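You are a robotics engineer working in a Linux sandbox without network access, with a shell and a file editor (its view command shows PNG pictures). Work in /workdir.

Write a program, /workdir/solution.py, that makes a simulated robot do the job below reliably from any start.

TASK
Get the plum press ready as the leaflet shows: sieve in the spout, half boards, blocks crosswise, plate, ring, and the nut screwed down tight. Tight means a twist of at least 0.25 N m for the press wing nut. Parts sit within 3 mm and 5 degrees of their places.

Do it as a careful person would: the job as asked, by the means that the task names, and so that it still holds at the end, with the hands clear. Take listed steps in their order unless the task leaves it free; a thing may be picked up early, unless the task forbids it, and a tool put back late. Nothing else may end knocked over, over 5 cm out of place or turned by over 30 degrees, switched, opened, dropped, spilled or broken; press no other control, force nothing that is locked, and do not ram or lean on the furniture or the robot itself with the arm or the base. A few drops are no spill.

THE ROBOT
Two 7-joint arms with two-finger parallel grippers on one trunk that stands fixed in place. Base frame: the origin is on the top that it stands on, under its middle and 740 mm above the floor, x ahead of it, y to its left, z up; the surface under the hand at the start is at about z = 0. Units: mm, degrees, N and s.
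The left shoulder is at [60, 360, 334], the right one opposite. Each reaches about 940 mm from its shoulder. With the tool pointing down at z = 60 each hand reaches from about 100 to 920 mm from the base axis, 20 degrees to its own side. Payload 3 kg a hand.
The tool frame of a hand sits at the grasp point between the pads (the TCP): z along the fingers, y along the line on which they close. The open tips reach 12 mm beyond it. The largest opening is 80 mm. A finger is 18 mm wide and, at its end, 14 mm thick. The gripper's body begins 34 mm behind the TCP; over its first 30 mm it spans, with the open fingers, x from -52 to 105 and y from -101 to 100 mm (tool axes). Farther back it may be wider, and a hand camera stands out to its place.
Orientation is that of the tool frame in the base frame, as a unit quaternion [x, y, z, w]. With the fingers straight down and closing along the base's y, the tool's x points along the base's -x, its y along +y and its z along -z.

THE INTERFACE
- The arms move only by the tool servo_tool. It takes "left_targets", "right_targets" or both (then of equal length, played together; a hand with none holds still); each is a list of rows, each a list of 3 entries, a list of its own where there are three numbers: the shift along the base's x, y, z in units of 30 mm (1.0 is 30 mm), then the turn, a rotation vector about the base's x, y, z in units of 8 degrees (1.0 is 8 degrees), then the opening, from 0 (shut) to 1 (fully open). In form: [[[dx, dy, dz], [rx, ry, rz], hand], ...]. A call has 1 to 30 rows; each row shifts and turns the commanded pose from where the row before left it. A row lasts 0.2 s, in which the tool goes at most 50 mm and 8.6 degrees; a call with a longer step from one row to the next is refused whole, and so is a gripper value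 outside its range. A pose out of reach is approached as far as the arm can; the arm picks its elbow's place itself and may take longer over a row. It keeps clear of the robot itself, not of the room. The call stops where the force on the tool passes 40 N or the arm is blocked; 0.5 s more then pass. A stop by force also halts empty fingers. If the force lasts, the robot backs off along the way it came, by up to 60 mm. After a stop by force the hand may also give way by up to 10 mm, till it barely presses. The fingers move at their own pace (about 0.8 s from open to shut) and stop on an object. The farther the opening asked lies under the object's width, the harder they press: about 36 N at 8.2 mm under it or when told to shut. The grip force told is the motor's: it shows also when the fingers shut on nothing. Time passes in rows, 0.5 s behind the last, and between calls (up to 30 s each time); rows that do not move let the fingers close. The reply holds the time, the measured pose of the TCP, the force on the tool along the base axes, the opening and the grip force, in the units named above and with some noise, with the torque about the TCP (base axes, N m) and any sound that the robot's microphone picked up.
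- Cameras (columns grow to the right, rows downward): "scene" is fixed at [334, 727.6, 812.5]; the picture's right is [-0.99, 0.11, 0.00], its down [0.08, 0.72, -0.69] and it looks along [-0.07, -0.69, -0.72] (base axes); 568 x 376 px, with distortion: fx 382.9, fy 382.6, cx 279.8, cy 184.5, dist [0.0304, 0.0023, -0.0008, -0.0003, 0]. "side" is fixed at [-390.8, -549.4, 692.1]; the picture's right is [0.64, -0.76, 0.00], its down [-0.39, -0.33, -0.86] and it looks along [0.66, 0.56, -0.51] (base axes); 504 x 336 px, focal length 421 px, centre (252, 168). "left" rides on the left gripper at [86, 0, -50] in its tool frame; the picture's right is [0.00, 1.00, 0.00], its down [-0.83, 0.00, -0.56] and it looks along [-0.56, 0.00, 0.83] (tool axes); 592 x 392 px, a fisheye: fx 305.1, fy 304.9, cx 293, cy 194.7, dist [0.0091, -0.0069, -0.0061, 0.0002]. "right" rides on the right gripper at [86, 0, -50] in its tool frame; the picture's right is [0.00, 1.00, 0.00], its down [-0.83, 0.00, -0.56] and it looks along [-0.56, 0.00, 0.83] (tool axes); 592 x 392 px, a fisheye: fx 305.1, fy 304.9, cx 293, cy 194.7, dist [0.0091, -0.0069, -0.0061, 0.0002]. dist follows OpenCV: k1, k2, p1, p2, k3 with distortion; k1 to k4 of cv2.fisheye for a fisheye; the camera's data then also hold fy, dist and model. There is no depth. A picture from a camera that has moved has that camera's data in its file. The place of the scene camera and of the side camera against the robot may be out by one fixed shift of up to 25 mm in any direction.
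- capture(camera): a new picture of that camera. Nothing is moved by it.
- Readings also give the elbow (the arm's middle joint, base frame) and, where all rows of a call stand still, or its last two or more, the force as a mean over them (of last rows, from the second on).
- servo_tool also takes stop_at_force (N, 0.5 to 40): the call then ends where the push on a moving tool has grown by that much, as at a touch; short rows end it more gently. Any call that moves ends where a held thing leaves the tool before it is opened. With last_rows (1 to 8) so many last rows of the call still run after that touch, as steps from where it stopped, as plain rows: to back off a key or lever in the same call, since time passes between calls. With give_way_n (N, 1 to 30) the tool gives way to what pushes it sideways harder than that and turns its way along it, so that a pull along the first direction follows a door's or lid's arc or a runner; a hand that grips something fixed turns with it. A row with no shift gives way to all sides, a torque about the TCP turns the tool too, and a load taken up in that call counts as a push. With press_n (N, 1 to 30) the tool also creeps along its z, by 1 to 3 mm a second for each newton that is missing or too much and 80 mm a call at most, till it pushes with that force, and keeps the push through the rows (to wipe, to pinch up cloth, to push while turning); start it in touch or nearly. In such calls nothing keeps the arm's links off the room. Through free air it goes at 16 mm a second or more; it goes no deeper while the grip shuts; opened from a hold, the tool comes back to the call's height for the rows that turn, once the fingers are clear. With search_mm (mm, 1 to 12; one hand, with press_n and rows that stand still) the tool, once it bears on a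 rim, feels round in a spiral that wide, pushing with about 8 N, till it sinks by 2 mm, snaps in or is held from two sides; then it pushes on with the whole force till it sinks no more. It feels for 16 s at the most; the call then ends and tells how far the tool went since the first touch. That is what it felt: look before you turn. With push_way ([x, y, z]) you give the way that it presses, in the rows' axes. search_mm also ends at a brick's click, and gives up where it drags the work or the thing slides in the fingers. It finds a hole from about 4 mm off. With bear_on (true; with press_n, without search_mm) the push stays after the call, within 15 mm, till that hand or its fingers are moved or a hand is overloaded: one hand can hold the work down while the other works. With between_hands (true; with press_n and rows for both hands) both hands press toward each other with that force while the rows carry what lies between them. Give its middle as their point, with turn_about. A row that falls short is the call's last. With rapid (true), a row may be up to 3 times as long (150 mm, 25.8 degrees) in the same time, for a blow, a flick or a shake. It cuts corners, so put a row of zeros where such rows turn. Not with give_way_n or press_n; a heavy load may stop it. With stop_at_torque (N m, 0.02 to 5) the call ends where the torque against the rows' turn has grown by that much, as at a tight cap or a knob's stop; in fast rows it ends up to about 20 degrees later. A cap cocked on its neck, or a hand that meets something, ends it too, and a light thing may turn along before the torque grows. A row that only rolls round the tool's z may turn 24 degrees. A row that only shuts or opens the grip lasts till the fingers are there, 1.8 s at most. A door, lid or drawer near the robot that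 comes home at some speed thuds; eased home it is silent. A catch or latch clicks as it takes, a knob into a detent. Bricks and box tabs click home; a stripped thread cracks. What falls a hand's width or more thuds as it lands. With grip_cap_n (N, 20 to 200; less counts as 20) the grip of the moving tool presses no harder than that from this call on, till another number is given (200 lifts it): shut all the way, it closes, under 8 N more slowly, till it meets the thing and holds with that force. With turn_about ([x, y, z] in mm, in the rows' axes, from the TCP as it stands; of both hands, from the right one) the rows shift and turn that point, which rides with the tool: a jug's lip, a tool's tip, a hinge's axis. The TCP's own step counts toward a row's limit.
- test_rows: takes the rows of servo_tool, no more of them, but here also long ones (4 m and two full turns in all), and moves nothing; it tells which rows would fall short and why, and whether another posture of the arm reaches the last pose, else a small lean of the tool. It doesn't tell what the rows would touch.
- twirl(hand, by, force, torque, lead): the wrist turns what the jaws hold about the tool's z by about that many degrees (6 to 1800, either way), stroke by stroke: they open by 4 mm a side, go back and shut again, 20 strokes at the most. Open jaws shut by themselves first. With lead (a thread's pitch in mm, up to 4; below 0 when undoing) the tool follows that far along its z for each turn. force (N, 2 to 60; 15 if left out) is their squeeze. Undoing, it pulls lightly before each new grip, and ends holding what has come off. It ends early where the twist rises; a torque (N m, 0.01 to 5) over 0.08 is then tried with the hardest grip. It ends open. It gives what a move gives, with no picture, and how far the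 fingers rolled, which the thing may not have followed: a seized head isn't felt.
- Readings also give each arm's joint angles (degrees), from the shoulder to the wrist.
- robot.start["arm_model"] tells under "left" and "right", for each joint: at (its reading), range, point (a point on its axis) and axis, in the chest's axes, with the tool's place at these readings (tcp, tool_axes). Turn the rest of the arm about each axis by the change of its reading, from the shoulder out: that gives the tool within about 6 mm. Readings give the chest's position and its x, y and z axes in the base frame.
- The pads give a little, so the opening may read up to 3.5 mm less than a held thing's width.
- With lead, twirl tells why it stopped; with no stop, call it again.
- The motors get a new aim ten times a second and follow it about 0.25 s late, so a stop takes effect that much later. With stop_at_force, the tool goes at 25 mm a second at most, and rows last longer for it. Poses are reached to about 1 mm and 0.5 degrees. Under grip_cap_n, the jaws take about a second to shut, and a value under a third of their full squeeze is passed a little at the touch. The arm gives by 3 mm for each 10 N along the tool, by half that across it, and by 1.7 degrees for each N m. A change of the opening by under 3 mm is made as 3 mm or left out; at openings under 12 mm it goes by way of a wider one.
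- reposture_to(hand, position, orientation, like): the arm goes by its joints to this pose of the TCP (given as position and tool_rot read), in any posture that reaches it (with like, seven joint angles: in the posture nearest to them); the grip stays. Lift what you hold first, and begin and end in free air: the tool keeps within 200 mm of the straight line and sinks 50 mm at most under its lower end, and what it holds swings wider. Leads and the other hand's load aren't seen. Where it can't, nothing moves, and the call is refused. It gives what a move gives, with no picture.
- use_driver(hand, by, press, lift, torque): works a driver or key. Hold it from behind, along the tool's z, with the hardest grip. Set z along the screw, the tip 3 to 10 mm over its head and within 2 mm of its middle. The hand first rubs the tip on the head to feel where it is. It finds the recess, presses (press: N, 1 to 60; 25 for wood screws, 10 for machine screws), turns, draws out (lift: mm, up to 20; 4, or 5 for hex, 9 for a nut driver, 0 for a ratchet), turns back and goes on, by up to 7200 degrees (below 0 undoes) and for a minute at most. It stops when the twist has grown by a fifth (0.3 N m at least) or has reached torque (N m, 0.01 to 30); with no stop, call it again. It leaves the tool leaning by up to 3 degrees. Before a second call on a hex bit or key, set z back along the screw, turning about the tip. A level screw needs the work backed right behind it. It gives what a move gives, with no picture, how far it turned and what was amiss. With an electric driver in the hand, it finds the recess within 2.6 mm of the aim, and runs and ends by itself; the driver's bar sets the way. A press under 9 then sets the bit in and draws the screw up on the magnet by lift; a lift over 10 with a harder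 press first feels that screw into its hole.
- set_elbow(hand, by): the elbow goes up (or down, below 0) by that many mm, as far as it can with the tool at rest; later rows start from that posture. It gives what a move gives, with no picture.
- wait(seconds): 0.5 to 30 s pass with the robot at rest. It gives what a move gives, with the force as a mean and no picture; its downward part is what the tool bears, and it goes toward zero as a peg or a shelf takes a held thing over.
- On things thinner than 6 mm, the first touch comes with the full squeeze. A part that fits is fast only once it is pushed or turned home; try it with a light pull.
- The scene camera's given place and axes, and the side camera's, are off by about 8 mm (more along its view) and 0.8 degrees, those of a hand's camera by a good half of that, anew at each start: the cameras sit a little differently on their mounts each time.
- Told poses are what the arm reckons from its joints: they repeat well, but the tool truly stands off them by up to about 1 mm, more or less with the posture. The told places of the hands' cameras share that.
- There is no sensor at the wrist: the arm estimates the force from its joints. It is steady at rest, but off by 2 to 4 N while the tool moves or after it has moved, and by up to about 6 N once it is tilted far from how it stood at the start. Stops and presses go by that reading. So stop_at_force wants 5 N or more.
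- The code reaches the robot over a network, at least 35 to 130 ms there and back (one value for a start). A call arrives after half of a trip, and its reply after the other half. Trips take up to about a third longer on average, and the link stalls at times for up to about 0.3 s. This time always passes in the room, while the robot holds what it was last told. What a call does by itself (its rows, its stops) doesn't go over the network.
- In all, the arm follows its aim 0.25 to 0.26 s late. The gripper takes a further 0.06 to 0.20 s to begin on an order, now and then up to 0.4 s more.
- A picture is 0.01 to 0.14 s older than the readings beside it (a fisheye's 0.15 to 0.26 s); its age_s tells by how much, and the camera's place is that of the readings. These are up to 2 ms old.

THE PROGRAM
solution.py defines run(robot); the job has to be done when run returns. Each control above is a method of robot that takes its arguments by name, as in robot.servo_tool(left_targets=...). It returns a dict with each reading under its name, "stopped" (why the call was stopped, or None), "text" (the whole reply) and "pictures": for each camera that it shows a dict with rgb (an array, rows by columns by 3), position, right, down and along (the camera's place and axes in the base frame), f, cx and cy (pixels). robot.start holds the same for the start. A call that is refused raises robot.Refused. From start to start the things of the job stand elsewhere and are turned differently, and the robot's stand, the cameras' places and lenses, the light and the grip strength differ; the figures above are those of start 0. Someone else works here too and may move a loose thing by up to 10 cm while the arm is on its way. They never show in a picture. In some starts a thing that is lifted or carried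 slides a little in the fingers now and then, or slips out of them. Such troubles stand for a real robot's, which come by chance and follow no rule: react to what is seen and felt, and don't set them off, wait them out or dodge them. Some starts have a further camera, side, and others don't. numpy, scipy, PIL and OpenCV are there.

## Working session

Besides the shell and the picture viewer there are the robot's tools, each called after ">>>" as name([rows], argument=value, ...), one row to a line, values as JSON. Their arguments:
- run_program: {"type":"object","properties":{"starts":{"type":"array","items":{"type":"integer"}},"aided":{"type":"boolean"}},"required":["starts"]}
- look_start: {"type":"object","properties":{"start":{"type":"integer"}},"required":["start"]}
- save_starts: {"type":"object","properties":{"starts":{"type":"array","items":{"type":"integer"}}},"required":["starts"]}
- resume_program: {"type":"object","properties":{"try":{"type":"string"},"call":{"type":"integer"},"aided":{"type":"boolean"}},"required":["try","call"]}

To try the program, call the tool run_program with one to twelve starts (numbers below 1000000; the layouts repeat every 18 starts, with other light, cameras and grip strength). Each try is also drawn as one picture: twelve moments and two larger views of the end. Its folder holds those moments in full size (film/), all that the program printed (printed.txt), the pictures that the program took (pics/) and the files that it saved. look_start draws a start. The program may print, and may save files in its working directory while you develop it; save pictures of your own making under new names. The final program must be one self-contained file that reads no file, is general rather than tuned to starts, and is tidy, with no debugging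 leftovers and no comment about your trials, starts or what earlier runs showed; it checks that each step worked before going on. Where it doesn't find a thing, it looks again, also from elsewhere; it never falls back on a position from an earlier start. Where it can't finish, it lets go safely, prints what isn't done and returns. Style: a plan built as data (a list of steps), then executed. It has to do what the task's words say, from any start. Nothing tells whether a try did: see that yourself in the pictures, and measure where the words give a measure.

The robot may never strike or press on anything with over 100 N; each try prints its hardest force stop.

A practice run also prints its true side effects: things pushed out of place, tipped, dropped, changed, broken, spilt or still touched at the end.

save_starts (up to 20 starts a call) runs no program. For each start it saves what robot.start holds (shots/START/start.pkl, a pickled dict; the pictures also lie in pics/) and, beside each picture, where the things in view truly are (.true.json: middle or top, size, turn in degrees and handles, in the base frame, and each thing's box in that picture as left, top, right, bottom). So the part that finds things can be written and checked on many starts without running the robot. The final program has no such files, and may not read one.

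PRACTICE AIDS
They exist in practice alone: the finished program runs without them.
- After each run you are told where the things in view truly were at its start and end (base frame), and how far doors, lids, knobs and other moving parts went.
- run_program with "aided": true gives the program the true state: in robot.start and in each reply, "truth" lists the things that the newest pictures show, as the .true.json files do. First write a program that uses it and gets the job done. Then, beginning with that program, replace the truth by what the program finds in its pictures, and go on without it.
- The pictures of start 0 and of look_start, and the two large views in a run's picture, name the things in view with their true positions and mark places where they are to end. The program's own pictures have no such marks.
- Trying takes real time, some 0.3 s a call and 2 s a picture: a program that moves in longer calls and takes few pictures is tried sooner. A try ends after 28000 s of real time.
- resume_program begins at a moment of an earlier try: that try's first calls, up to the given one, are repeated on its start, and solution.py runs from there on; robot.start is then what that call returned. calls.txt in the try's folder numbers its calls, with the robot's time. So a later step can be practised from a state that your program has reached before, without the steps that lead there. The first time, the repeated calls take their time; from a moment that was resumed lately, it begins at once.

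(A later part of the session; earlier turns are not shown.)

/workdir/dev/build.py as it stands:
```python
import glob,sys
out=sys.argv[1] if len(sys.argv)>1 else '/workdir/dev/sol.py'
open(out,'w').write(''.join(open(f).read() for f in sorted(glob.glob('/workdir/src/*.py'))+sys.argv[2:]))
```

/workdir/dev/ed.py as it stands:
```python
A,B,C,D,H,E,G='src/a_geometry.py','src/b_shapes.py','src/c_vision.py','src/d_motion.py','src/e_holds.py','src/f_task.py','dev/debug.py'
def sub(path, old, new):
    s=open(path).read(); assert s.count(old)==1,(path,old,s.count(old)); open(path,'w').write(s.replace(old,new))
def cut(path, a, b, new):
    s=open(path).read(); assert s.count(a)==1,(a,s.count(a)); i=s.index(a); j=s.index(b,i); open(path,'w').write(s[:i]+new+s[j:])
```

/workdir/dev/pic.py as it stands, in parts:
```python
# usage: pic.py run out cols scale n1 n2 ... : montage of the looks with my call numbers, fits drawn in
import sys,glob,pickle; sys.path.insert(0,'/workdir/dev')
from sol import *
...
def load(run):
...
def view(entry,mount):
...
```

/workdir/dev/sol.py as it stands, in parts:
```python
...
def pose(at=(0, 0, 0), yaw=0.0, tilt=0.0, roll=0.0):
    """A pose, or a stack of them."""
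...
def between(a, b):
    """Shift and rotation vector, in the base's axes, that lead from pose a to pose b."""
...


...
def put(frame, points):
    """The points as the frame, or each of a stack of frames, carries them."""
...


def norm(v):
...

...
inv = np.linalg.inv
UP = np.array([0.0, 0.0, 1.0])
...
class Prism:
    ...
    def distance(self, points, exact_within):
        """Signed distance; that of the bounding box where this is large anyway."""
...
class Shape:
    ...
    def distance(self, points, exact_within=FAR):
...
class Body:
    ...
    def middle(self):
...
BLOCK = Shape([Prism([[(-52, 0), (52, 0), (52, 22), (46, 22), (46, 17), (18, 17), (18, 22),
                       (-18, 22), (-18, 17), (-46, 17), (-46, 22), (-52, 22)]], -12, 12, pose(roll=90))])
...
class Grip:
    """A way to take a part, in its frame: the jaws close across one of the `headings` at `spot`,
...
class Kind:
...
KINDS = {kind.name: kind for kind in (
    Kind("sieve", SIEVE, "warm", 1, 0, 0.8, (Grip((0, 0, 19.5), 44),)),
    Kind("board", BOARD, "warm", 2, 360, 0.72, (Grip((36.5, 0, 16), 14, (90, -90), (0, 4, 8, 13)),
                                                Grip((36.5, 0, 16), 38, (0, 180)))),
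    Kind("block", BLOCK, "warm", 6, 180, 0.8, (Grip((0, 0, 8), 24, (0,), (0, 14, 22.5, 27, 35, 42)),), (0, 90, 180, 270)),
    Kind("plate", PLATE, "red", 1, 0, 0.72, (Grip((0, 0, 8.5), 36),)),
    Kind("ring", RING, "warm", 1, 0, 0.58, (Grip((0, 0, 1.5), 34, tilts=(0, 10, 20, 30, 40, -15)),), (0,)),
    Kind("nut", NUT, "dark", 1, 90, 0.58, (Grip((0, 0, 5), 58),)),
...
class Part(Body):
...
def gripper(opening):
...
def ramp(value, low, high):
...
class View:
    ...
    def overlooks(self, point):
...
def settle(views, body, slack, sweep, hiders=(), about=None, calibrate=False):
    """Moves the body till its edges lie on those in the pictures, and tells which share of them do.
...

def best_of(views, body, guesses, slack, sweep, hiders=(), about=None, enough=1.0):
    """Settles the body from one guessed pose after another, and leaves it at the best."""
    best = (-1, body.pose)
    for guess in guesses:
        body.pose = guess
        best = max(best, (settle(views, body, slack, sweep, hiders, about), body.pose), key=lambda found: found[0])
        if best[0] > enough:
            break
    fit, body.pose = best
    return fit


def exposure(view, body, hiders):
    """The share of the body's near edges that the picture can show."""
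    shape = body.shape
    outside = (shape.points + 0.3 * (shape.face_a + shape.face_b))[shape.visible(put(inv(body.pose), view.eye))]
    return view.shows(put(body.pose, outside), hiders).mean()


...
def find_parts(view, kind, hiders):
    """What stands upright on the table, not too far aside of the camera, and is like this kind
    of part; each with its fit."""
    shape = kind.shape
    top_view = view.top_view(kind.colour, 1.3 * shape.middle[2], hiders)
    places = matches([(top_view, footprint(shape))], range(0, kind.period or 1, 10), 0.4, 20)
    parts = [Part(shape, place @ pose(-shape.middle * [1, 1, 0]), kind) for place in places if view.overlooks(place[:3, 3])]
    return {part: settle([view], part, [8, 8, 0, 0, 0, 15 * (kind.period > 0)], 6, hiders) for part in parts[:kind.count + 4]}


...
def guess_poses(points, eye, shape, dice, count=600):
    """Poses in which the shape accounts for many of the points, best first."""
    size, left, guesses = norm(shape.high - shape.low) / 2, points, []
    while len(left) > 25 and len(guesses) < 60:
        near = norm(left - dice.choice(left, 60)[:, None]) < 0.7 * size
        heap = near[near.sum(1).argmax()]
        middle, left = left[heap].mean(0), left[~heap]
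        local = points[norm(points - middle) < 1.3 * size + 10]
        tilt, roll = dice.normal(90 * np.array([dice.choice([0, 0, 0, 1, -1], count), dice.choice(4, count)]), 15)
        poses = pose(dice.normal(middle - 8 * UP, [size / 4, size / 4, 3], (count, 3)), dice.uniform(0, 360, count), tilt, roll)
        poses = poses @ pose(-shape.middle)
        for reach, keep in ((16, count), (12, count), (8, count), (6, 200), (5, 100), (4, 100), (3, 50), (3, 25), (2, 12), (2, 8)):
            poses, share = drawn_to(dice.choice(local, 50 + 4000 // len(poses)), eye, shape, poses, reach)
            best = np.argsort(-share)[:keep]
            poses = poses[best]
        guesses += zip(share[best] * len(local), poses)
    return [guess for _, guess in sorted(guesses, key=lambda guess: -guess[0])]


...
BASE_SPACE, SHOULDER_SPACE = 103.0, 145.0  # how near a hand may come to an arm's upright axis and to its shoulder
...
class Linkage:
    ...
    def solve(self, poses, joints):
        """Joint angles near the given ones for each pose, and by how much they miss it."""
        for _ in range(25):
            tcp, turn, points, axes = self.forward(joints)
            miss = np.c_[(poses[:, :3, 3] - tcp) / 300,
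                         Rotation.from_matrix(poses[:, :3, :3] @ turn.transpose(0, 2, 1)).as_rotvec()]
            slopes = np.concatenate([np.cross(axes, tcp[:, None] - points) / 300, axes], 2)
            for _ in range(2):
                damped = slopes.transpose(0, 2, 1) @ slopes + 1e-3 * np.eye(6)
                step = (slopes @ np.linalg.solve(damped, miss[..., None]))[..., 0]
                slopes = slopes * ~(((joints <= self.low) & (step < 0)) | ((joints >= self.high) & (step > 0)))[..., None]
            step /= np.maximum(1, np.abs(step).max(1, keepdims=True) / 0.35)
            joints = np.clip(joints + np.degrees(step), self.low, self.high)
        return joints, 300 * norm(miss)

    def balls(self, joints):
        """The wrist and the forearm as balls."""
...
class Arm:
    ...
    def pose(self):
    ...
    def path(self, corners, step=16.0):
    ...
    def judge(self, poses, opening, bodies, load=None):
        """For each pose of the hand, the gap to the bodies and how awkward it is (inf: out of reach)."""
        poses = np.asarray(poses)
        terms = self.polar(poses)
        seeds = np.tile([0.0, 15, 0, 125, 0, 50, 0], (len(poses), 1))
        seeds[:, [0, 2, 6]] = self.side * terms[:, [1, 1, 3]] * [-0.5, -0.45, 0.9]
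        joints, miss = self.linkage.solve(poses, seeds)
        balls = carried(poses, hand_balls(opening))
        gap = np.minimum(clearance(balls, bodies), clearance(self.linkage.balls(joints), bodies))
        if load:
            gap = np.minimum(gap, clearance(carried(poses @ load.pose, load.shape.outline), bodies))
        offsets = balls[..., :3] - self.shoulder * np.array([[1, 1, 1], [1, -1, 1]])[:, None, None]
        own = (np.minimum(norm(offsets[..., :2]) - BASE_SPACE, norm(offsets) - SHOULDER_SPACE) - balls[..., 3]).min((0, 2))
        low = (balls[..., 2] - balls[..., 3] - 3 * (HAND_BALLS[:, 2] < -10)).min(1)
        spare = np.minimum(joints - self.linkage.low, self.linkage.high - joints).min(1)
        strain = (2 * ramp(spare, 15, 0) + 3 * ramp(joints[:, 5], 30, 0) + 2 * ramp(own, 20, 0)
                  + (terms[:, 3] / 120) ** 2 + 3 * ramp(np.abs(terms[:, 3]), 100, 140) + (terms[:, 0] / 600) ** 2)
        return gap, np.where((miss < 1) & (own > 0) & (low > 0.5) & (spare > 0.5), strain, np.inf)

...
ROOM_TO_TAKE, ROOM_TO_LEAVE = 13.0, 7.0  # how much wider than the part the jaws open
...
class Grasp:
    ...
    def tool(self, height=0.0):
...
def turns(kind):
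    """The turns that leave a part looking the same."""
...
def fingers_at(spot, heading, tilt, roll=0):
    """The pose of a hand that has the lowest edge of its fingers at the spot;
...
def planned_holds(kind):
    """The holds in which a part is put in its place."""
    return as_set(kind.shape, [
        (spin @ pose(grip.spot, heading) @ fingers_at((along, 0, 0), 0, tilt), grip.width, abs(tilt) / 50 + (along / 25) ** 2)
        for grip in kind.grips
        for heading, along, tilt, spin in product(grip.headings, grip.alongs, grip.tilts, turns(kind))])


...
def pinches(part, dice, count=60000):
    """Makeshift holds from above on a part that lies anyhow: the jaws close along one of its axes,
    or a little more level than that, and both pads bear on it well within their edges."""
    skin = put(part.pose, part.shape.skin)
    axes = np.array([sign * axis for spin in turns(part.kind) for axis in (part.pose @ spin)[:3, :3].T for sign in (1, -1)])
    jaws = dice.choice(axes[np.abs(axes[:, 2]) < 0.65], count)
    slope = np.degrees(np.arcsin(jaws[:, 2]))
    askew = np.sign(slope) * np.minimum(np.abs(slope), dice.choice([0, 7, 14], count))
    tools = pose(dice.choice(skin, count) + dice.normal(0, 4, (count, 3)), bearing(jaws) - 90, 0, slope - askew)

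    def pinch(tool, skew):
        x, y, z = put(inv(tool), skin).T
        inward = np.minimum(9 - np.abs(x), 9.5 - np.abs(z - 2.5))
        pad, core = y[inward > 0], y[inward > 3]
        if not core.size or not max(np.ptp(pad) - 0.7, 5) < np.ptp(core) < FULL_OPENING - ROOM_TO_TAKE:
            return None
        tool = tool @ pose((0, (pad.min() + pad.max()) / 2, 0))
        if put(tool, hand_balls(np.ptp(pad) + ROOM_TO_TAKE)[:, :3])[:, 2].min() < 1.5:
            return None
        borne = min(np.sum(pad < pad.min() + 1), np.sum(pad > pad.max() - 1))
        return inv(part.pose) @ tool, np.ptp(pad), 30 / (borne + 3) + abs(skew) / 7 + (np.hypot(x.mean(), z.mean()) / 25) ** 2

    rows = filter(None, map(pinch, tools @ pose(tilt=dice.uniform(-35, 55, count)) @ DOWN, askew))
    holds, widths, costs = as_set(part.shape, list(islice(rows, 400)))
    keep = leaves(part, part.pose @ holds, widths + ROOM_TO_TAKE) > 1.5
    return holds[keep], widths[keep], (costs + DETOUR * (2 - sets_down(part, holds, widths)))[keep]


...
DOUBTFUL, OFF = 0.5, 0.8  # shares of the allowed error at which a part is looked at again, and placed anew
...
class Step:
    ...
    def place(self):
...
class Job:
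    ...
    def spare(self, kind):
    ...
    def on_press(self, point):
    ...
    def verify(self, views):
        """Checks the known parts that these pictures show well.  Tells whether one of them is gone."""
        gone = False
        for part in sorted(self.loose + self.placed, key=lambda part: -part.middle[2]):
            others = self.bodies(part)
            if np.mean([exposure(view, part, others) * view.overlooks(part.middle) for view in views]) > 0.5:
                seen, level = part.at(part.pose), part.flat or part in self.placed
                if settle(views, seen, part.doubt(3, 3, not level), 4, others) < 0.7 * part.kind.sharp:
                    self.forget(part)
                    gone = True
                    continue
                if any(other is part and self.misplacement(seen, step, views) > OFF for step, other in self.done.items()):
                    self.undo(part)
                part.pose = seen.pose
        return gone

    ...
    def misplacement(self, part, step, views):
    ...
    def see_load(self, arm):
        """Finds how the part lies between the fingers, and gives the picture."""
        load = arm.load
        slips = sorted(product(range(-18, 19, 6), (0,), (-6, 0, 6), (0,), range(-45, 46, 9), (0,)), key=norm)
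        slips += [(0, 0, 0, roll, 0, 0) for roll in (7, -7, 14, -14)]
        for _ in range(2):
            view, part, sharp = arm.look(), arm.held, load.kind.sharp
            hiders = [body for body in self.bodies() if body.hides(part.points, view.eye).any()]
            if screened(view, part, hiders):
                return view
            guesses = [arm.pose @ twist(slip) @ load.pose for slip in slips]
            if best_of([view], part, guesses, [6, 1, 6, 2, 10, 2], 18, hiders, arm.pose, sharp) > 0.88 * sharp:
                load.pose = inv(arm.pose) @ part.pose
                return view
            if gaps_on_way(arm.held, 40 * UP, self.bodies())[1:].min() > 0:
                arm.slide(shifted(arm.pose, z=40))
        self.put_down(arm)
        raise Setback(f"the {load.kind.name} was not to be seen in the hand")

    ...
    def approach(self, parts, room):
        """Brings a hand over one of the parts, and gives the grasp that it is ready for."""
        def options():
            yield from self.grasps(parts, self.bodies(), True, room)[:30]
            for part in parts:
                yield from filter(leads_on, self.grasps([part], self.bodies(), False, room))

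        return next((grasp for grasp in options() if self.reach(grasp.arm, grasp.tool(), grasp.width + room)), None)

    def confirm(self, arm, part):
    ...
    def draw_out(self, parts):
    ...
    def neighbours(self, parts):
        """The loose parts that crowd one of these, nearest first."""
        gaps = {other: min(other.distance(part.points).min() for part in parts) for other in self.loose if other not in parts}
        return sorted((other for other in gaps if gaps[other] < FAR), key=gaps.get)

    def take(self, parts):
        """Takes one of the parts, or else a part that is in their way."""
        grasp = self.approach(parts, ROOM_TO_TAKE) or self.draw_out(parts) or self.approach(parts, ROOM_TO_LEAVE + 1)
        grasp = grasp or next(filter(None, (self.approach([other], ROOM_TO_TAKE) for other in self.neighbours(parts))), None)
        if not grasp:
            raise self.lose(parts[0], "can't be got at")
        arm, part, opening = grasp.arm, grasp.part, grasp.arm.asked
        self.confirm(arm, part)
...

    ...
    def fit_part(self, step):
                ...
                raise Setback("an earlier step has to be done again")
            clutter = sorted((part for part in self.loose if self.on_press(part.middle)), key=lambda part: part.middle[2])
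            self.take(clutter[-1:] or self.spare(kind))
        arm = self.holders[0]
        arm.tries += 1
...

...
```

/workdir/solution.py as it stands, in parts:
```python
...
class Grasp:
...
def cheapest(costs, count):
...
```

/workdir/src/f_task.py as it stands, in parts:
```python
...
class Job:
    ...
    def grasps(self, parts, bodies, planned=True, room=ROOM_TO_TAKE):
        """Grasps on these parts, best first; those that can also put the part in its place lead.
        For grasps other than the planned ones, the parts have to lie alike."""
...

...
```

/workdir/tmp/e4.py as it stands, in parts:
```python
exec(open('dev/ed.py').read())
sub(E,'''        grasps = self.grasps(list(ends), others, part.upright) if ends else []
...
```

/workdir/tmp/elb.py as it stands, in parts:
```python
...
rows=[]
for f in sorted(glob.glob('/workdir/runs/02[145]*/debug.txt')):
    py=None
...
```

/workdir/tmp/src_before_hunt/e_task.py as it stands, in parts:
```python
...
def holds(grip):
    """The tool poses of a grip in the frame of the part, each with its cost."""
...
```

View /workdir/tmp/o115.png

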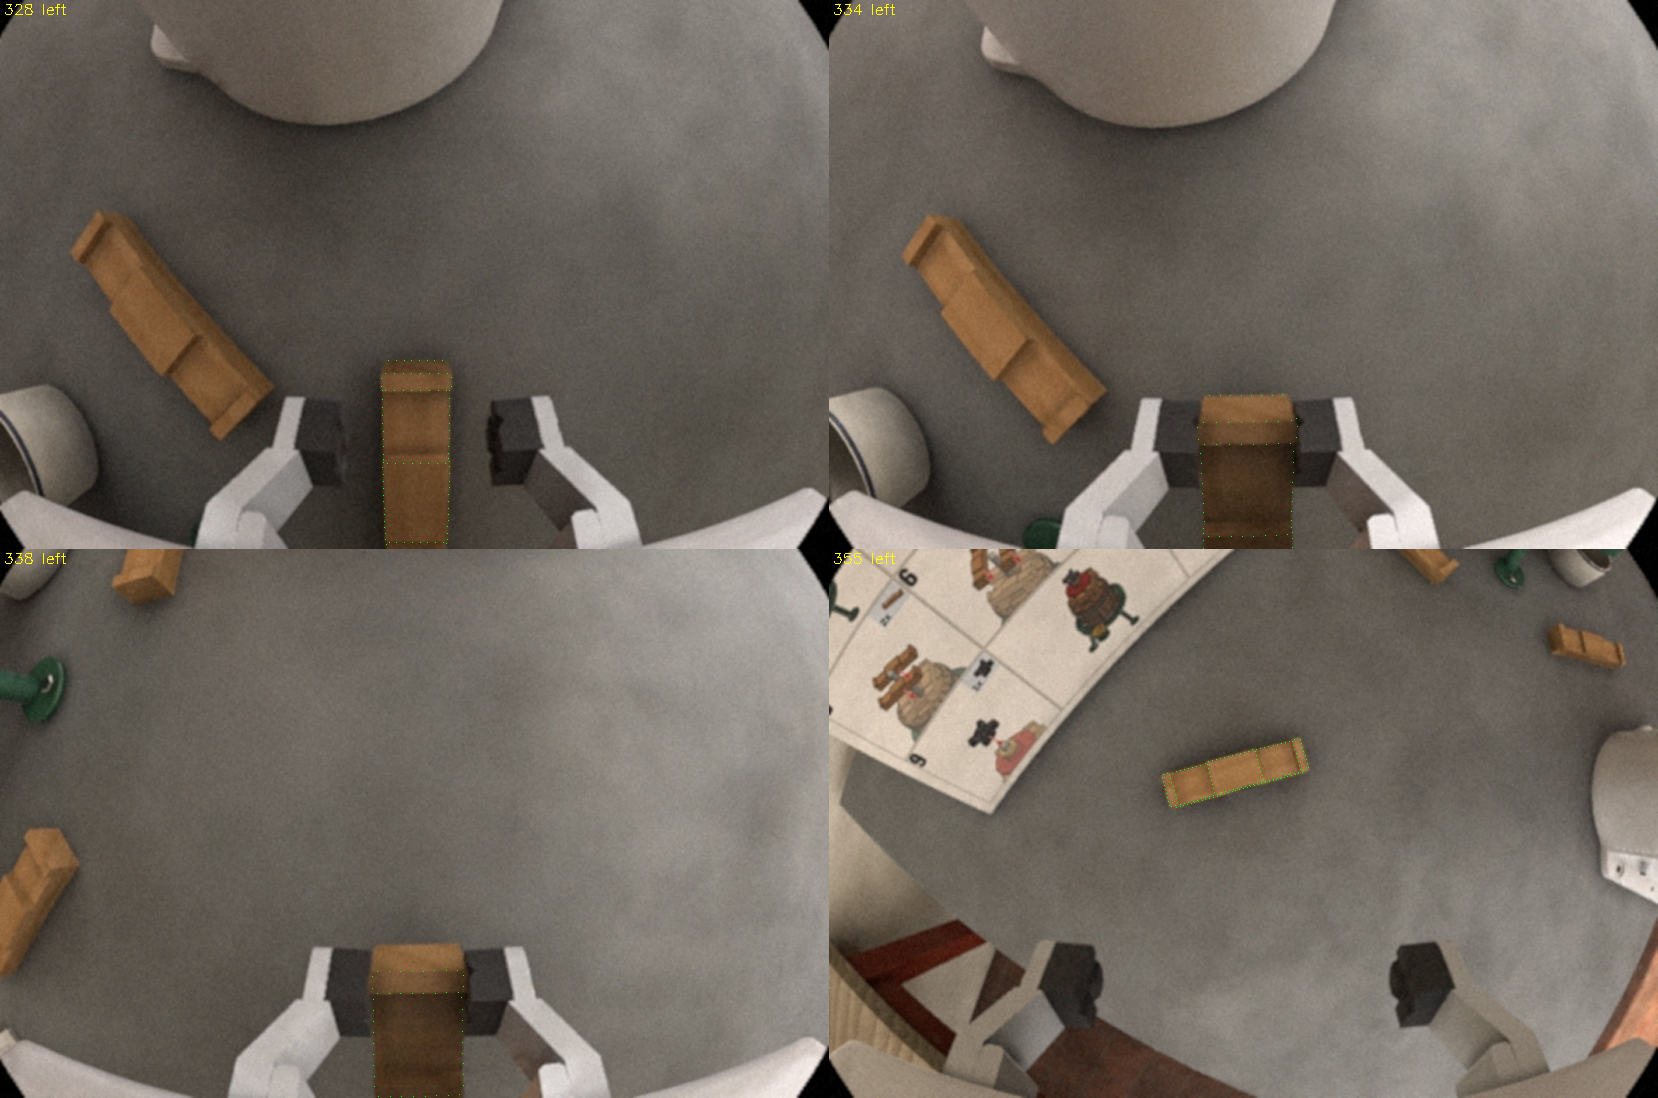

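```bash
cd /workdir && cat > tmp/f338.py <<'E'
import sys; sys.path.insert(0,'/workdir/dev')
from pic import *
import glob,re
np.set_printoptions(precision=1,suppress=True)
# all in-hand fits that needed more than one guess: first-guess fit against the best
for d in sorted(glob.glob('/workdir/runs/0[23]*_start*')):
    run=d.split('/')[-1]
    try: txt=open(d+'/debug.txt').read(); D,P=load(run)
    except Exception as e: continue
    for m in re.finditer(r'fit (\w+) (?:in hand)? ?(\d\.\d\d) moved (\[.*?\]) at .* pic (\d+) best of (\d+)',txt):
        nm,f,mv,n,cnt=m.groups(); n=int(n)
        if nm=='press' or int(cnt) not in range(5,236) : continue
        s=[s for s in D[0] if s[0]==n and s[1]==nm]
        if not s or n not in P: continue
        s=s[0]
        try: v,_=view(P[n],s[5])
        except Exception: continue
        if not np.allclose(P[n][2],P[n][2]): continue
        b=Part(KINDS[nm].shape,s[2],KINDS[nm])
        f0=settle([v],b,[6,1,6,2,10,2],18,(),v.gripper.pose)
        print(run,n,nm,'w',P[n][2],'first',round(f0,2),np.r_[between(s[2],b.pose)],'best',f,mv,cnt,'diff',round(norm(b.points-put(s[3],b.shape.points)).max(),1))
E
python tmp/f338.py 2>&1 | cut -c1-200 | tail -70
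```

```text
021_start22 313 block w 23.6 first 0.6 [-0.3 -0.3  0.2  0.   0.2 -0.3] best 0.66 [ 6.9  2.8  1.   0.2 -0.6  0.5] 189 diff 8.2
021_start22 318 block w 23.6 first 0.55 [-0.3 -0.2 -0.1  0.3 -0.2  0.4] best 0.56 [-0.8 -4.3  1.4  1.5  0.2  0.8] 189 diff 5.4
021_start22 322 block w 23.6 first 0.54 [-0.2 -0.3 -0.1  0.1 -0.   0.1] best 0.57 [-1.6 -7.1 32.9 14.9 -0.1  1.1] 189 diff 47.8
021_start22 326 block w 23.6 first 0.52 [-0.2 -0.3 -0.1  0.  -0.1  0.2] best 0.60 [-2.1 -7.6 33.3 15.5 -0.1  1.6] 189 diff 49.0
021_start22 330 block w 23.6 first 0.54 [-0.3 -0.5  0.1  0.1  0.1  0.2] best 0.63 [ 2.2 -8.1 51.8 35.  -0.2 -1.5] 189 diff 83.4
021_start33 488 nut w 57.6 first 0.55 [ 0.   0.1  0.5  0.7  0.1 -0. ] best 0.60 [-0.   0.1  0.1  0.2  0.  -0. ] 7 diff 0.7
021_start34 312 block w 23.4 first 0.69 [-0.6  0.3  0.6  0.   0.1  0.2] best 0.69 [-0.6  0.3  0.6  0.   0.1  0.2] 189 diff 0.0
021_start34 317 block w 23.4 first 0.78 [ 0.5  0.2 -0.3  0.5 -0.2 -0.2] best 0.78 [ 0.5  0.2 -0.3  0.5 -0.2 -0.2] 189 diff 0.0
021_start34 368 block w 23.4 first 0.79 [ 1.  -0.2 -1.9  0.1 -4.4  0.5] best 0.81 [ 1.  -0.2 -1.9  0.1 -4.3  0.5] 17 diff 0.1
021_start35 292 block w 23.5 first 0.78 [ 0.   0.2  0.7 -0.  -0.1  0.1] best 0.79 [ 0.5  0.2  1.7 -0.1 -1.4  0. ] 189 diff 2.3
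022_start6 65 sieve w 42.4 first 0.71 [-0.2  0.2 -1.1 -0.   0.3  0.1] best 0.80 [-0.3  0.2 -1.  -0.1  0.5  0.1] 189 diff 0.2
024_start100 246 block w 23.5 first 0.8 [-0.1 -0.4 -0.1 -0.1 -0.1  0.1] best 0.80 [-0.1 -0.4 -0.1 -0.1 -0.1  0.1] 235 diff 0.0
024_start101 209 block w 23.3 first 0.73 [-0.6  0.3 -0.   0.5  0.3  0.1] best 0.75 [-0.6  0.6 -0.5  2.3  0.4  0. ] 235 diff 2.3
024_start101 212 block w 23.3 first 0.74 [-0.6 -0.4  0.1 -1.6  0.3 -0. ] best 0.75 [-0.5 -0.5  0.2 -2.   0.2 -0. ] 235 diff 0.5
024_start101 215 block w 23.3 first 0.76 [ 0.3 -0.3  0.3  0.1  0.  -0. ] best 0.78 [ 0.3 -0.5  0.5 -0.6  0.  -0. ] 235 diff 0.9
024_start102 233 block w 23.0 first 0.77 [ 0.4 -0.2  0.2  0.   0.   0.1] best 0.77 [ 0.4 -0.2  0.2  0.   0.   0.1] 235 diff 0.0
024_start104 200 block w 23.0 first 0.8 [ 0.4 -0.   0.   0.1  0.  -0. ] best 0.81 [ 0.4 -0.1  0.  -0.  -0.  -0. ] 10 diff 0.1
024_start104 221 block w 23.4 first 0.72 [ 0.2 -0.1  0.4  0.2 -0.3  0.1] best 0.72 [ 0.2 -0.1  0.4  0.2 -0.3  0.1] 235 diff 0.0
024_start104 255 block w 23.6 first 0.76 [-0.2  0.1 -0.6 -0.1  0.2  0.1] best 0.82 [-0.7  0.1  1.4  0.3 -0.4  0.1] 14 diff 2.7
024_start105 257 block w 23.5 first 0.78 [-0.  -0.1 -0.2 -0.   0.1  0. ] best 0.81 [-0.  -0.1 -0.2 -0.2  0.1  0. ] 14 diff 0.2
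024_start105 285 block w 23.5 first 0.78 [ 0.7 -1.1  0.4 -0.1  0.8 -0.1] best 0.81 [ 0.8 -1.1  0.4  0.   0.6 -0.1] 54 diff 0.3
024_start106 146 sieve w 41.9 first 0.77 [-0.  -0.3  0.1  0.2  0.2 -0.1] best 0.79 [ 0.4 -0.3 -0.1  0.1 -0.3 -0. ] 235 diff 0.6
024_start106 276 board w 36.9 first 0.57 [-0.5  1.1  0.1 -0.4 -0.2 -0.1] best 0.60 [-1.2  1.3  0.2 -0.1  0.1  0.3] 235 diff 1.0
024_start106 279 board w 36.9 first 0.63 [-0.3  1.4  0.4 -0.1 -0.1 -0.5] best 0.65 [-0.1  1.7  0.5  0.1 -0.2 -0.7] 235 diff 0.5
024_start106 315 block w 23.4 first 0.8 [-0.3 -0.1 -0.2  0.   0.1 -0.1] best 0.80 [-0.3 -0.  -0.   0.1 -0.4 -0.1] 5 diff 0.7
024_start106 339 block w 23.4 first 0.8 [ 0.1  0.   0.3  0.  -0.1 -0. ] best 0.80 [ 0.3  0.   0.7 -0.  -1.  -0. ] 26 diff 1.3
024_start106 363 block w 23.4 first 0.8 [ 0.1 -0.3  0.2  0.1  0.   0.1] best 0.81 [ 0.1 -0.3  0.2  0.2  0.   0.1] 13 diff 0.2
024_start106 413 block w 23.4 first 0.52 [ 0.2 -0.3  1.3 -0.7 -0.1 -0.3] best 0.61 [ 0.2 11.3 -7.8  8.5 -0.1 -0.3] 235 diff 21.3
024_start106 416 block w 23.4 first 0.58 [ 0.3 -0.6  1.4 -0.7  0.  -0.5] best 0.62 [ 0.2  9.5 -7.9  8.6 -0.1 -0.3] 235 diff 20.8
024_start106 460 block w 23.4 first 0.79 [-0.2  0.2  0.2  0.1  0.4  0. ] best 0.79 [-0.2  0.2  0.2  0.1  0.4  0. ] 235 diff 0.0
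024_start106 488 block w 23.4 first 0.8 [-1.2  0.4  1.   0.1  0.5 -0.1] best 0.80 [-1.2  0.4  1.   0.1  0.5 -0.1] 235 diff 0.0
024_start106 577 nut w 57.7 first 0.57 [-0.3  0.8 -0.5  0.1 -0.   0. ] best 0.58 [-0.4  0.8 -0.8 -0.1  0.1  0. ] 235 diff 0.4
024_start106 580 nut w 57.7 first 0.54 [-0.  -0.   0.3  0.4 -0.1  0. ] best 0.55 [-0.  -0.   0.4  0.4 -0.1  0. ] 235 diff 0.1
024_start108 127 board w 36.7 first 0.68 [-0.5 -1.4 -0.1 -0.2  0.2  1.3] best 0.70 [-2.  -3.4 -1.4 -0.9 -0.4  1.6] 235 diff 3.5
024_start109 65 sieve w 42.8 first 0.78 [ 0.7 -0.6 -0.9 -0.  -0.  -0.4] best 0.79 [ 0.7 -0.6 -0.9 -0.  -0.  -0.4] 235 diff 0.0
024_start109 349 block w 23.6 first 0.7 [-0.   0.5  0.7  0.5  0.6 -0.1] best 0.89 [-0.1  0.4  5.7  0.4  6.1 -0. ] 14 diff 10.1
024_start109 355 block w 23.6 first 0.75 [ 2.  -0.5  0.7 -0.8  0.3  0.1] best 0.82 [  8.3   0.6 -13.2   0.1 -16.2  -0.1] 48 diff 30.1
025_start111 158 board w 37.0 first 0.69 [-0.2  0.2 -0.   0.   0.2 -0.2] best 0.69 [-0.2  0.2 -0.   0.   0.2 -0.2] 235 diff 0.0
025_start111 359 block w 23.5 first 0.8 [0.1 0.3 0.1 0.1 0.  0.1] best 0.81 [0.1 0.3 0.1 0.  0.  0.1] 14 diff 0.1
025_start112 568 block w 23.4 first 0.38 [ 0.8 -0.4 -0.5  0.3 -0.6 -0.8] best 0.79 [ 5.6  5.5 -6.   0.4  0.3 -0.2] 235 diff 9.8
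025_start113 628 block w 23.5 first 0.8 [ 1.2 -0.1 -1.6 -0.1  0.5 -0.1] best 0.80 [ 1.2 -0.2 -1.6  0.1  0.5  0. ] 5 diff 0.2
025_start114 1035 sieve w 32.6 first 0.75 [-1.9  0.2 -0.5  2.   0.3 -0.6] best 0.74 [-0.7 -1.1 -0.3  5.4  3.9 -3.7] 235 diff 2.7
025_start114 1039 sieve w 32.6 first 0.69 [-1.3 -1.  -1.2 -1.6 -0.3 -2.8] best 0.77 [-1.1 -1.5 -0.4 -4.2 -4.1 -3.1] 235 diff 2.2
025_start114 1581 block w 23.2 first 0.75 [-0.3  0.4  0.3 -0.1 -0.   0.1] best 0.74 [-0.3  0.4  0.2  0.2  0.   0.1] 235 diff 0.3
025_start114 1703 block w 23.2 first 0.79 [ 1.2 -0.  -0.3 -0.1 -0.2  0.1] best 0.79 [ 1.2 -0.  -0.3 -0.1 -0.2  0.1] 235 diff 0.0
025_start114 1706 block w 23.2 first 0.75 [ 0.2 -0.4 -0.3 -0.1 -0.1  0.2] best 0.77 [ 0.3 -0.4 -0.  -0.1 -0.4  0.2] 235 diff 0.6
025_start122 483 block w 23.6 first 0.7 [ 1.3  0.9 -3.7  1.6 -3.  -0. ] best 0.70 [ 1.3  0.9 -3.9  1.6 -2.8  0. ] 235 diff 0.4
025_start122 486 block w 23.6 first 0.4 [ 1.7  2.5 -2.1  4.1 -7.7 -1.6] best 0.74 [  9.8   5.3  -5.8  13.3 -28.4  -0.2] 235 diff 27.7
025_start122 722 block w 23.5 first 0.78 [-0.3  0.1 -0.1  0.   0.1  0.1] best 0.81 [-0.1  0.1  0.3  0.1 -1.1  0.1] 44 diff 1.5
025_start122 898 block w 21.2 first 0.36 [-0.1  0.5 -2.9 -0.7 -0.8 -0.6] best 0.40 [  2.9  -2.6 -11.4 -10.1 -13.9   0.4] 235 diff 24.4
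025_start122 901 block w 21.2 first 0.17 [ 0.   5.1  0.2  2.   2.  -2.9] best 0.56 [ 15.3 -10.2 -30.1 -25.1 -34.5  -1.5] 235 diff 78.4
030_start115 338 block w 23.2 first 0.76 [-0.4 -0.1 -0.8 -0.   0.1  0.1] best 0.80 [  6.6   3.8  12.9  11.7 -20.7   0. ] 235 diff 34.9
030_start116 400 block w 23.5 first 0.75 [-0.3 -1.1 -2.2 -4.   0.3 -0.2] best 0.83 [-0.3 -1.1 -2.2 -4.4  0.3 -0.2] 10 diff 0.4
030_start116 403 block w 23.5 first 0.74 [0.1 0.1 0.  0.3 0.1 0.1] best 0.77 [ 0.1  0.1  0.  -0.   0.1  0.1] 235 diff 0.3
030_start116 406 block w 23.5 first 0.8 [-0.   0.   0.2  0.4 -0.   0.1] best 0.82 [ 0.  -0.   0.2  0.2 -0.   0.1] 10 diff 0.2
030_start118 520 block w 23.5 first 0.8 [ 0.1  0.2  0.1  0.1  0.1 -0.1] best 0.80 [ 0.1  0.2  0.1  0.1  0.1 -0.1] 235 diff 0.0
030_start118 599 block w 21.6 first 0.8 [ 0.6  0.3 -1.3 -0.1  0.2  0.1] best 0.80 [ 0.6  0.3 -1.3 -0.1  0.2  0.1] 235 diff 0.0
030_start119 495 block w 22.9 first 0.72 [ 0.8 -0.3  0.2 -0.1 -0.2 -0.1] best 0.72 [ 0.9 -0.3  0.2  0.1 -0.3 -0.1] 235 diff 0.2
030_start119 498 block w 22.9 first 0.76 [-0.1 -0.   0.3  0.2  0.   0.1] best 0.76 [-0.1 -0.   0.3  0.2 -0.   0.1] 235 diff 0.0
030_start119 501 block w 22.9 first 0.77 [-0.3  0.1 -0.1 -0.2  0.  -0.1] best 0.77 [-0.3  0.1 -0.1 -0.2  0.  -0.1] 235 diff 0.0
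030_start119 569 block w 23.6 first 0.8 [-0.1  0.1  0.4  0.2 -0.2 -0.1] best 0.80 [-0.1  0.1  0.4  0.2 -0.2 -0.1] 235 diff 0.0
030_start120 580 block w 23.7 first 0.79 [ 0.2 -0.   0.1 -0.  -0.   0.1] best 0.79 [ 0.2 -0.   0.1 -0.  -0.   0.1] 235 diff 0.0
030_start120 583 block w 23.7 first 0.76 [ 0.3 -0.3 -0.1 -0.1  0.  -0. ] best 0.77 [ 0.3 -0.4  0.2 -0.8  0.2 -0. ] 235 diff 1.0
030_start120 586 block w 23.7 first 0.78 [-0.2  0.2 -0.4  0.6 -0.1  0.1] best 0.79 [-0.2  0.1 -0.3  0.3 -0.1  0.1] 235 diff 0.3
030_start121 516 block w 23.4 first 0.75 [-0.1 -0.1 -0.5 -0.2 -0.1  0.1] best 0.77 [-0.1 -0.1 -0.6 -0.  -0.1  0.1] 235 diff 0.2
030_start128 581 block w 23.6 first 0.69 [-0.2 -0.7 -0.8  0.2 -0.4  0.8] best 0.72 [ 0.1 -0.8 -0.8  0.1 -0.3  0.2] 235 diff 0.8
030_start128 592 block w 23.6 first 0.75 [ 0.3  0.6 -0.4  0.  -0.6 -0.2] best 0.78 [-0.   0.8 -1.2  0.4  0.5 -0.1] 235 diff 1.8
030_start128 595 block w 23.6 first 0.75 [ 0.2 -0.1  0.6 -0.1 -0.8  0.1] best 0.77 [ 0.1 -0.1  0.4 -0.  -0.5  0.1] 235 diff 0.4
030_start128 598 block w 23.6 first 0.73 [ 0.3  0.1  0.3  0.1 -0.4 -0.2] best 0.74 [ 0.4  0.1  0.7  0.1 -0.8 -0.2] 235 diff 0.8
030_start128 601 block w 23.6 first 0.79 [ 0.2  0.  -0.5 -0.   0.3  0. ] best 0.80 [ 0.6 -0.   0.3 -0.1 -0.8 -0. ] 36 diff 1.8
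```

```bash
cd /workdir && cat > tmp/e31.py <<'E'
exec(open('dev/ed.py').read())
cut(C,'def best_of(','def exposure(','''def best_of(views, body, guesses, slack, sweep, hiders=(), about=None, enough=1.0, inertia=0.0):
    """Settles the body from one guessed pose after another, and leaves it at the best.
    A pose far from its present one has to fit better by `inertia`."""
    expected, tried = body.points, []
    for guess in guesses:
        body.pose = guess
        fit = settle(views, body, slack, sweep, hiders, about)
        merit = fit - inertia * ramp(norm(body.points - expected).max(), 3, 15)
        tried.append((merit, fit, body.pose))
        if merit > enough:
            break
    _, fit, body.pose = max(tried, key=lambda found: found[0])
    return fit


''')
sub(E,'''            if best_of([view], part, guesses, [6, 1, 6, 2, 10, 2], 18, hiders, arm.pose, sharp) > 0.88 * sharp:
''','''            fit = best_of([view], part, guesses, [6, 1, 6, 2, 10, 2], 18, hiders, arm.pose, enough=sharp, inertia=0.08)
            if fit > 0.88 * sharp:
''')
sub(B,'''    Kind("block", BLOCK, "warm", 6, 180, 0.8, (Grip((0, 0, 8), 24, (0,), (0, 14, 22.5, 27, 35, 42)),), (0, 90, 180, 270)),
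''','''    Kind("block", BLOCK, "warm", 6, 180, 0.8, (Grip((0, 0, 8), 24, alongs=(0, 14, 22.5, 27, 35, 42)),),
         rolls=(0, 90, 180, 270)),
''')
sub(B,'''tilts=(0, 10, 20, 30, 40, -15)),), (0,)),''','''tilts=(0, 10, 20, 30, 40, -15)),), rolls=(0,)),''')
sub(C,'''    parts = [Part(shape, place @ pose(-shape.middle * [1, 1, 0]), kind) for place in places if view.overlooks(place[:3, 3])]
    return {part: settle([view], part, [8, 8, 0, 0, 0, 15 * (kind.period > 0)], 6, hiders) for part in parts[:kind.count + 4]}
''','''    places = [place for place in places if view.overlooks(place[:3, 3])][:kind.count + 4]
    parts = [Part(shape, place @ pose(-shape.middle * [1, 1, 0]), kind) for place in places]
    return {part: settle([view], part, [8, 8, 0, 0, 0, 15 * (kind.period > 0)], 6, hiders) for part in parts}
''')
sub(C,'''        poses = pose(dice.normal(middle - 8 * UP, [size / 4, size / 4, 3], (count, 3)), dice.uniform(0, 360, count), tilt, roll)
        poses = poses @ pose(-shape.middle)
        for reach, keep in ((16, count), (12, count), (8, count), (6, 200), (5, 100), (4, 100), (3, 50), (3, 25), (2, 12), (2, 8)):
''','''        middles = dice.normal(middle - 8 * UP, [size / 4, size / 4, 3], (count, 3))
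        poses = pose(middles, dice.uniform(0, 360, count), tilt, roll) @ pose(-shape.middle)
        for reach, keep in zip((16, 12, 8, 6, 5, 4, 3, 3, 2, 2), (count, count, count, 200, 100, 100, 50, 25, 12, 8)):
''')
sub(D,'''                slopes = slopes * ~(((joints <= self.low) & (step < 0)) | ((joints >= self.high) & (step > 0)))[..., None]
''','''                at_stop = ((joints <= self.low) & (step < 0)) | ((joints >= self.high) & (step > 0))
                slopes = slopes * ~at_stop[..., None]
''')
sub(D,'''        own = (np.minimum(norm(offsets[..., :2]) - BASE_SPACE, norm(offsets) - SHOULDER_SPACE) - balls[..., 3]).min((0, 2))
''','''        room = np.minimum(norm(offsets[..., :2]) - BASE_SPACE, norm(offsets) - SHOULDER_SPACE)
        own = (room - balls[..., 3]).min((0, 2))
''')
sub(H,'''        (spin @ pose(grip.spot, heading) @ fingers_at((along, 0, 0), 0, tilt), grip.width, abs(tilt) / 50 + (along / 25) ** 2)
''','''        (spin @ pose(grip.spot, heading) @ fingers_at((along, 0, 0), 0, tilt),
         grip.width, abs(tilt) / 50 + (along / 25) ** 2)
''')
sub(H,'''    axes = np.array([sign * axis for spin in turns(part.kind) for axis in (part.pose @ spin)[:3, :3].T for sign in (1, -1)])
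''','''    axes = np.array([sign * axis for spin in turns(part.kind)
                     for axis in (part.pose @ spin)[:3, :3].T for sign in (1, -1)])
''')
sub(H,'''        return inv(part.pose) @ tool, np.ptp(pad), 30 / (borne + 3) + abs(skew) / 7 + (np.hypot(x.mean(), z.mean()) / 25) ** 2
''','''        lever = np.hypot(x.mean(), z.mean())
        return inv(part.pose) @ tool, np.ptp(pad), 30 / (borne + 3) + abs(skew) / 7 + (lever / 25) ** 2
''')
sub(E,'''                if any(other is part and self.misplacement(seen, step, views) > OFF for step, other in self.done.items()):
''','''                steps = [step for step in self.done if self.done[step] is part]
                if any(self.misplacement(seen, step, views) > OFF for step in steps):
''')
sub(E,'''        return next((grasp for grasp in options() if self.reach(grasp.arm, grasp.tool(), grasp.width + room)), None)
''','''        for grasp in options():
            if self.reach(grasp.arm, grasp.tool(), grasp.width + room):
                return grasp
        return None
''')
sub(E,'''        gaps = {other: min(other.distance(part.points).min() for part in parts) for other in self.loose if other not in parts}
''','''        points = np.vstack([part.points for part in parts])
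        gaps = {other: other.distance(points).min() for other in self.loose if other not in parts}
''')
sub(E,'''        grasp = self.approach(parts, ROOM_TO_TAKE) or self.draw_out(parts) or self.approach(parts, ROOM_TO_LEAVE + 1)
        grasp = grasp or next(filter(None, (self.approach([other], ROOM_TO_TAKE) for other in self.neighbours(parts))), None)
''','''        grasp = self.approach(parts, ROOM_TO_TAKE) or self.draw_out(parts) or self.approach(parts, ROOM_TO_LEAVE + 1)
        for other in self.neighbours(parts):
            grasp = grasp or self.approach([other], ROOM_TO_TAKE)
''')
sub(E,'''            clutter = sorted((part for part in self.loose if self.on_press(part.middle)), key=lambda part: part.middle[2])
            self.take(clutter[-1:] or self.spare(kind))
''','''            clutter = [part for part in self.loose if self.on_press(part.middle)]
            self.take([max(clutter, key=lambda part: part.middle[2])] if clutter else self.spare(kind))
''')
E
python tmp/e31.py && awk 'length > 120 {print FILENAME": "FNR": "length}' src/*.py; python dev/build.py && cat dev/dryall.sh && python - <<'E'
import ast,re
src=open('/workdir/dev/sol.py').read()
t=ast.parse(src)
names=set()
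for n in ast.walk(t):
    if isinstance(n,(ast.FunctionDef,ast.ClassDef)): names.add(n.name)
    if isinstance(n,ast.alias): names.add((n.asname or n.name))
    if isinstance(n,ast.Name) and isinstance(n.ctx,ast.Store): names.add(n.id)
    if isinstance(n,ast.Attribute) and isinstance(n.ctx,ast.Store): names.add(n.attr)
    if isinstance(n,ast.arg): names.add(n.arg)
print([n for n in names if len(re.findall(r'\b'+re.escape(n)+r'\b',src))<2])
E
```

```text
src/f_task.py: 275: 122
cd /workdir; python dev/build.py; export OMP_NUM_THREADS=1 OPENBLAS_NUM_THREADS=1; (python dev/dry.py 0 1 2 3 4 5 6 7 8 > tmp/d1.txt 2>&1 & python dev/dry.py 9 10 11 12 13 14 15 16 17 > tmp/d2.txt 2>&1; wait); cat tmp/d1.txt tmp/d2.txt
[]
```

```bash
cd /workdir && sed -n 275p src/f_task.py; cat > tmp/e32.py <<'E'
exec(open('dev/ed.py').read())
sub(E,'''        """Grasps on these parts, best first;''','''        """Grasps on these parts, best first;''')
E
grep -n "" src/f_task.py | sed -n 268,292p | cut -c1-130
```

```text
                grasps += [Grasp(arm, part, holds[i], widths[i], total[i]) for i in cheapest(total, 5 if planned else 12)]
268:            costs = hold_costs + 0.5 * arm.aside + 3 * self.misses * self.dice.random(len(holds))
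269:            if planned:
270:                placing = cost_of(arm, goal @ holds, widths + ROOM_TO_LEAVE, self.bodies(*self.loose), (0, 30, 70), 0.8)
271:                costs += np.minimum(placing.reshape(-1, spins).min(1).repeat(spins), DETOUR)
272:            for part in parts:
273:                total = costs + 2 * (arm.side * (part.middle[1] - goal[1, 3]) < 0) + cost_of(
274:                    arm, part.pose @ holds, widths + room, others[part], (0, HOVER / 2, HOVER), room / 2 - 3)
275:                grasps += [Grasp(arm, part, holds[i], widths[i], total[i]) for i in cheapest(total, 5 if planned else 12)]
276:        return sorted(grasps, key=lambda grasp: grasp.cost)
277:
278:    def approach(self, parts, room):
279:        """Brings a hand over one of the parts, and gives the grasp that it is ready for."""
280:        def options():
281:            yield from self.grasps(parts, self.bodies(), True, room)[:30]
282:            for part in parts:
283:                yield from filter(leads_on, self.grasps([part], self.bodies(), False, room))
284:
285:        for grasp in options():
286:            if self.reach(grasp.arm, grasp.tool(), grasp.width + room):
287:                return grasp
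288:        return None
289:
290:    def confirm(self, arm, part):
291:        """Looks whether the part under the hand lies as it was thought to."""
292:        view, hiders, expected, kind = arm.look(), self.hiders(part), part.points, part.kind
```

```bash
cd /workdir && cat > tmp/e32.py <<'E'
exec(open('dev/ed.py').read())
sub(E,'''                grasps += [Grasp(arm, part, holds[i], widths[i], total[i]) for i in cheapest(total, 5 if planned else 12)]
''','''                best = cheapest(total, 5 if planned else 12)
                grasps += [Grasp(arm, part, holds[i], widths[i], total[i]) for i in best]
''')
E
python tmp/e32.py && python dev/build.py solution.py && python -c "import solution" && cp solution.py tmp/clean_v1.py && timeout 550 bash dev/dryall.sh | tail -40 | cut -c1-200
```

```text
    ~~~~~~~~~^^^^^^^^^^^^^^^^^^^^^^^^^^^^^^^^^^^^^^^^^^^^^^^^^^^^^^^^^^^^^^^^^^^^^^^^^^^^^^^^^^
  File "/workdir/dev/sol.py", line 1594, in take
    self.confirm(arm, part)
    ~~~~~~~~~~~~^^^^^^^^^^^
  File "/workdir/dev/sol.py", line 1538, in confirm
    if screened(view, part, hiders):
       ~~~~~~~~^^^^^^^^^^^^^^^^^^^^
  File "/workdir/dev/sol.py", line 574, in screened
    return exposure(view, body, hiders) < 0.55 * exposure(view, body, ())
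           ~~~~~~~~^^^^^^^^^^^^^^^^^^^^
  File "/workdir/dev/sol.py", line 568, in exposure
    outside = (shape.points + 0.3 * (shape.face_a + shape.face_b))[shape.visible(put(inv(body.pose), view.eye))]
                                                                                                     ^^^^^^^^
AttributeError: 'NoneType' object has no attribute 'eye'
Traceback (most recent call last):
  File "/workdir/dev/dry.py", line 59, in <module>
    for k in sys.argv[1:]: main(int(k))
                           ~~~~^^^^^^^^
  File "/workdir/dev/dry.py", line 55, in main
    r,J=world(k); t0=time.time(); ok,out=play(r,J,PLAN[1:])
                                         ~~~~^^^^^^^^^^^^^^
  File "/workdir/dev/dry.py", line 48, in play
    try: J.done[st]=getattr(J,st.action)(st); break
                    ~~~~~~~~~~~~~~~~~~~~^^^^
  File "/workdir/dev/sol.py", line 1749, in fit_part
    self.take([max(clutter, key=lambda part: part.middle[2])] if clutter else self.spare(kind))
    ~~~~~~~~~^^^^^^^^^^^^^^^^^^^^^^^^^^^^^^^^^^^^^^^^^^^^^^^^^^^^^^^^^^^^^^^^^^^^^^^^^^^^^^^^^^
  File "/workdir/dev/sol.py", line 1594, in take
    self.confirm(arm, part)
    ~~~~~~~~~~~~^^^^^^^^^^^
  File "/workdir/dev/sol.py", line 1538, in confirm
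    if screened(view, part, hiders):
       ~~~~~~~~^^^^^^^^^^^^^^^^^^^^
  File "/workdir/dev/sol.py", line 574, in screened
    return exposure(view, body, hiders) < 0.55 * exposure(view, body, ())
           ~~~~~~~~^^^^^^^^^^^^^^^^^^^^
  File "/workdir/dev/sol.py", line 568, in exposure
    outside = (shape.points + 0.3 * (shape.face_a + shape.face_b))[shape.visible(put(inv(body.pose), view.eye))]
                                                                                                     ^^^^^^^^
AttributeError: 'NoneType' object has no attribute 'eye'
```

```bash
cd /workdir && grep -n "best_of\|settle" dev/dry.py | cut -c1-200
```

```text
19:sol.settle=lambda *a,**k:1.0
```

```bash
cd /workdir && sed -i 's/^sol.settle=lambda \*a,\*\*k:1.0$/sol.settle=lambda *a,**k:1.0; sol.screened=lambda *a:False/' dev/dry.py && timeout 570 bash dev/dryall.sh | tail -40 | cut -c1-160
```

```text
Traceback (most recent call last):
  File "/workdir/dev/dry.py", line 59, in <module>
    for k in sys.argv[1:]: main(int(k))
                           ~~~~^^^^^^^^
  File "/workdir/dev/dry.py", line 55, in main
    r,J=world(k); t0=time.time(); ok,out=play(r,J,PLAN[1:])
                                         ~~~~^^^^^^^^^^^^^^
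  File "/workdir/dev/dry.py", line 48, in play
    try: J.done[st]=getattr(J,st.action)(st); break
                    ~~~~~~~~~~~~~~~~~~~~^^^^
  File "/workdir/dev/sol.py", line 1749, in fit_part
    self.take([max(clutter, key=lambda part: part.middle[2])] if clutter else self.spare(kind))
    ~~~~~~~~~^^^^^^^^^^^^^^^^^^^^^^^^^^^^^^^^^^^^^^^^^^^^^^^^^^^^^^^^^^^^^^^^^^^^^^^^^^^^^^^^^^
  File "/workdir/dev/sol.py", line 1608, in take
    self.see_load(arm)
    ~~~~~~~~~~~~~^^^^^
  File "/workdir/dev/sol.py", line 1488, in see_load
    hiders = [body for body in self.bodies() if body.hides(part.points, view.eye).any()]
                                                                        ^^^^^^^^
AttributeError: 'NoneType' object has no attribute 'eye'
Traceback (most recent call last):
  File "/workdir/dev/dry.py", line 59, in <module>
    for k in sys.argv[1:]: main(int(k))
                           ~~~~^^^^^^^^
  File "/workdir/dev/dry.py", line 55, in main
    r,J=world(k); t0=time.time(); ok,out=play(r,J,PLAN[1:])
                                         ~~~~^^^^^^^^^^^^^^
  File "/workdir/dev/dry.py", line 48, in play
    try: J.done[st]=getattr(J,st.action)(st); break
                    ~~~~~~~~~~~~~~~~~~~~^^^^
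  File "/workdir/dev/sol.py", line 1749, in fit_part
    self.take([max(clutter, key=lambda part: part.middle[2])] if clutter else self.spare(kind))
    ~~~~~~~~~^^^^^^^^^^^^^^^^^^^^^^^^^^^^^^^^^^^^^^^^^^^^^^^^^^^^^^^^^^^^^^^^^^^^^^^^^^^^^^^^^^
  File "/workdir/dev/sol.py", line 1608, in take
    self.see_load(arm)
    ~~~~~~~~~~~~~^^^^^
  File "/workdir/dev/sol.py", line 1488, in see_load
    hiders = [body for body in self.bodies() if body.hides(part.points, view.eye).any()]
                                                                        ^^^^^^^^
AttributeError: 'NoneType' object has no attribute 'eye'
```

```bash
cd /workdir && sed -n 8,32p dev/dry.py | cut -c1-220
```

```text
    def wait(s,seconds): s.t+=seconds; return s.now
    def test_rows(s,**k): return {'text':'ok'}
    def servo_tool(s,**k):
        for h in ('left','right'):
            for d,r,o in k.get(h+'_targets',[]):
                assert norm(np.array(d))*30<=50 and norm(np.array(r))*8<=8.6,(d,r)
                s.now[h+'_position']=np.array(s.now[h+'_position'])+np.array(d)*30
                s.now[h+'_tool_rot']=(Rotation.from_rotvec(np.array(r)*8,degrees=True)*Rotation.from_quat(s.now[h+'_tool_rot'])).as_quat()
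                s.now[h+'_width']=o*80 if o else max(s.ww-1,0); s.t+=.2
        s.t+=.5
        return s.now
sol.settle=lambda *a,**k:1.0; sol.screened=lambda *a:False
Arm.look=lambda s:None
Arm.raise_elbow=lambda s:None
_fg=Job.forget
def _hunt(j,kind): j.doubts.clear(); j.loose+=[p for p in _GONE]; _GONE.clear()
_GONE=[]
def _fg2(j,p): _fg(j,p); _GONE.append(p)
Job.forget=_fg2; Job.hunt=_hunt
ROOM=[13]
_ap=Job.approach
def _ap2(j,p,room): ROOM[0]=room; return _ap(j,p,room)
Job.approach=_ap2
def world(k):
    W=pickle.load(open('/workdir/tmp/worlds.pkl','rb'))[k]
```

```bash
cd /workdir && sed -i 's/^Arm.look=lambda s:None$/import types; Arm.look=lambda s:types.SimpleNamespace(eye=put(s.pose,CAMERA[:3,3]))/' dev/dry.py && timeout 570 bash dev/dryall.sh | tail -40 | cut -c1-160
```

```text
(no output)
```

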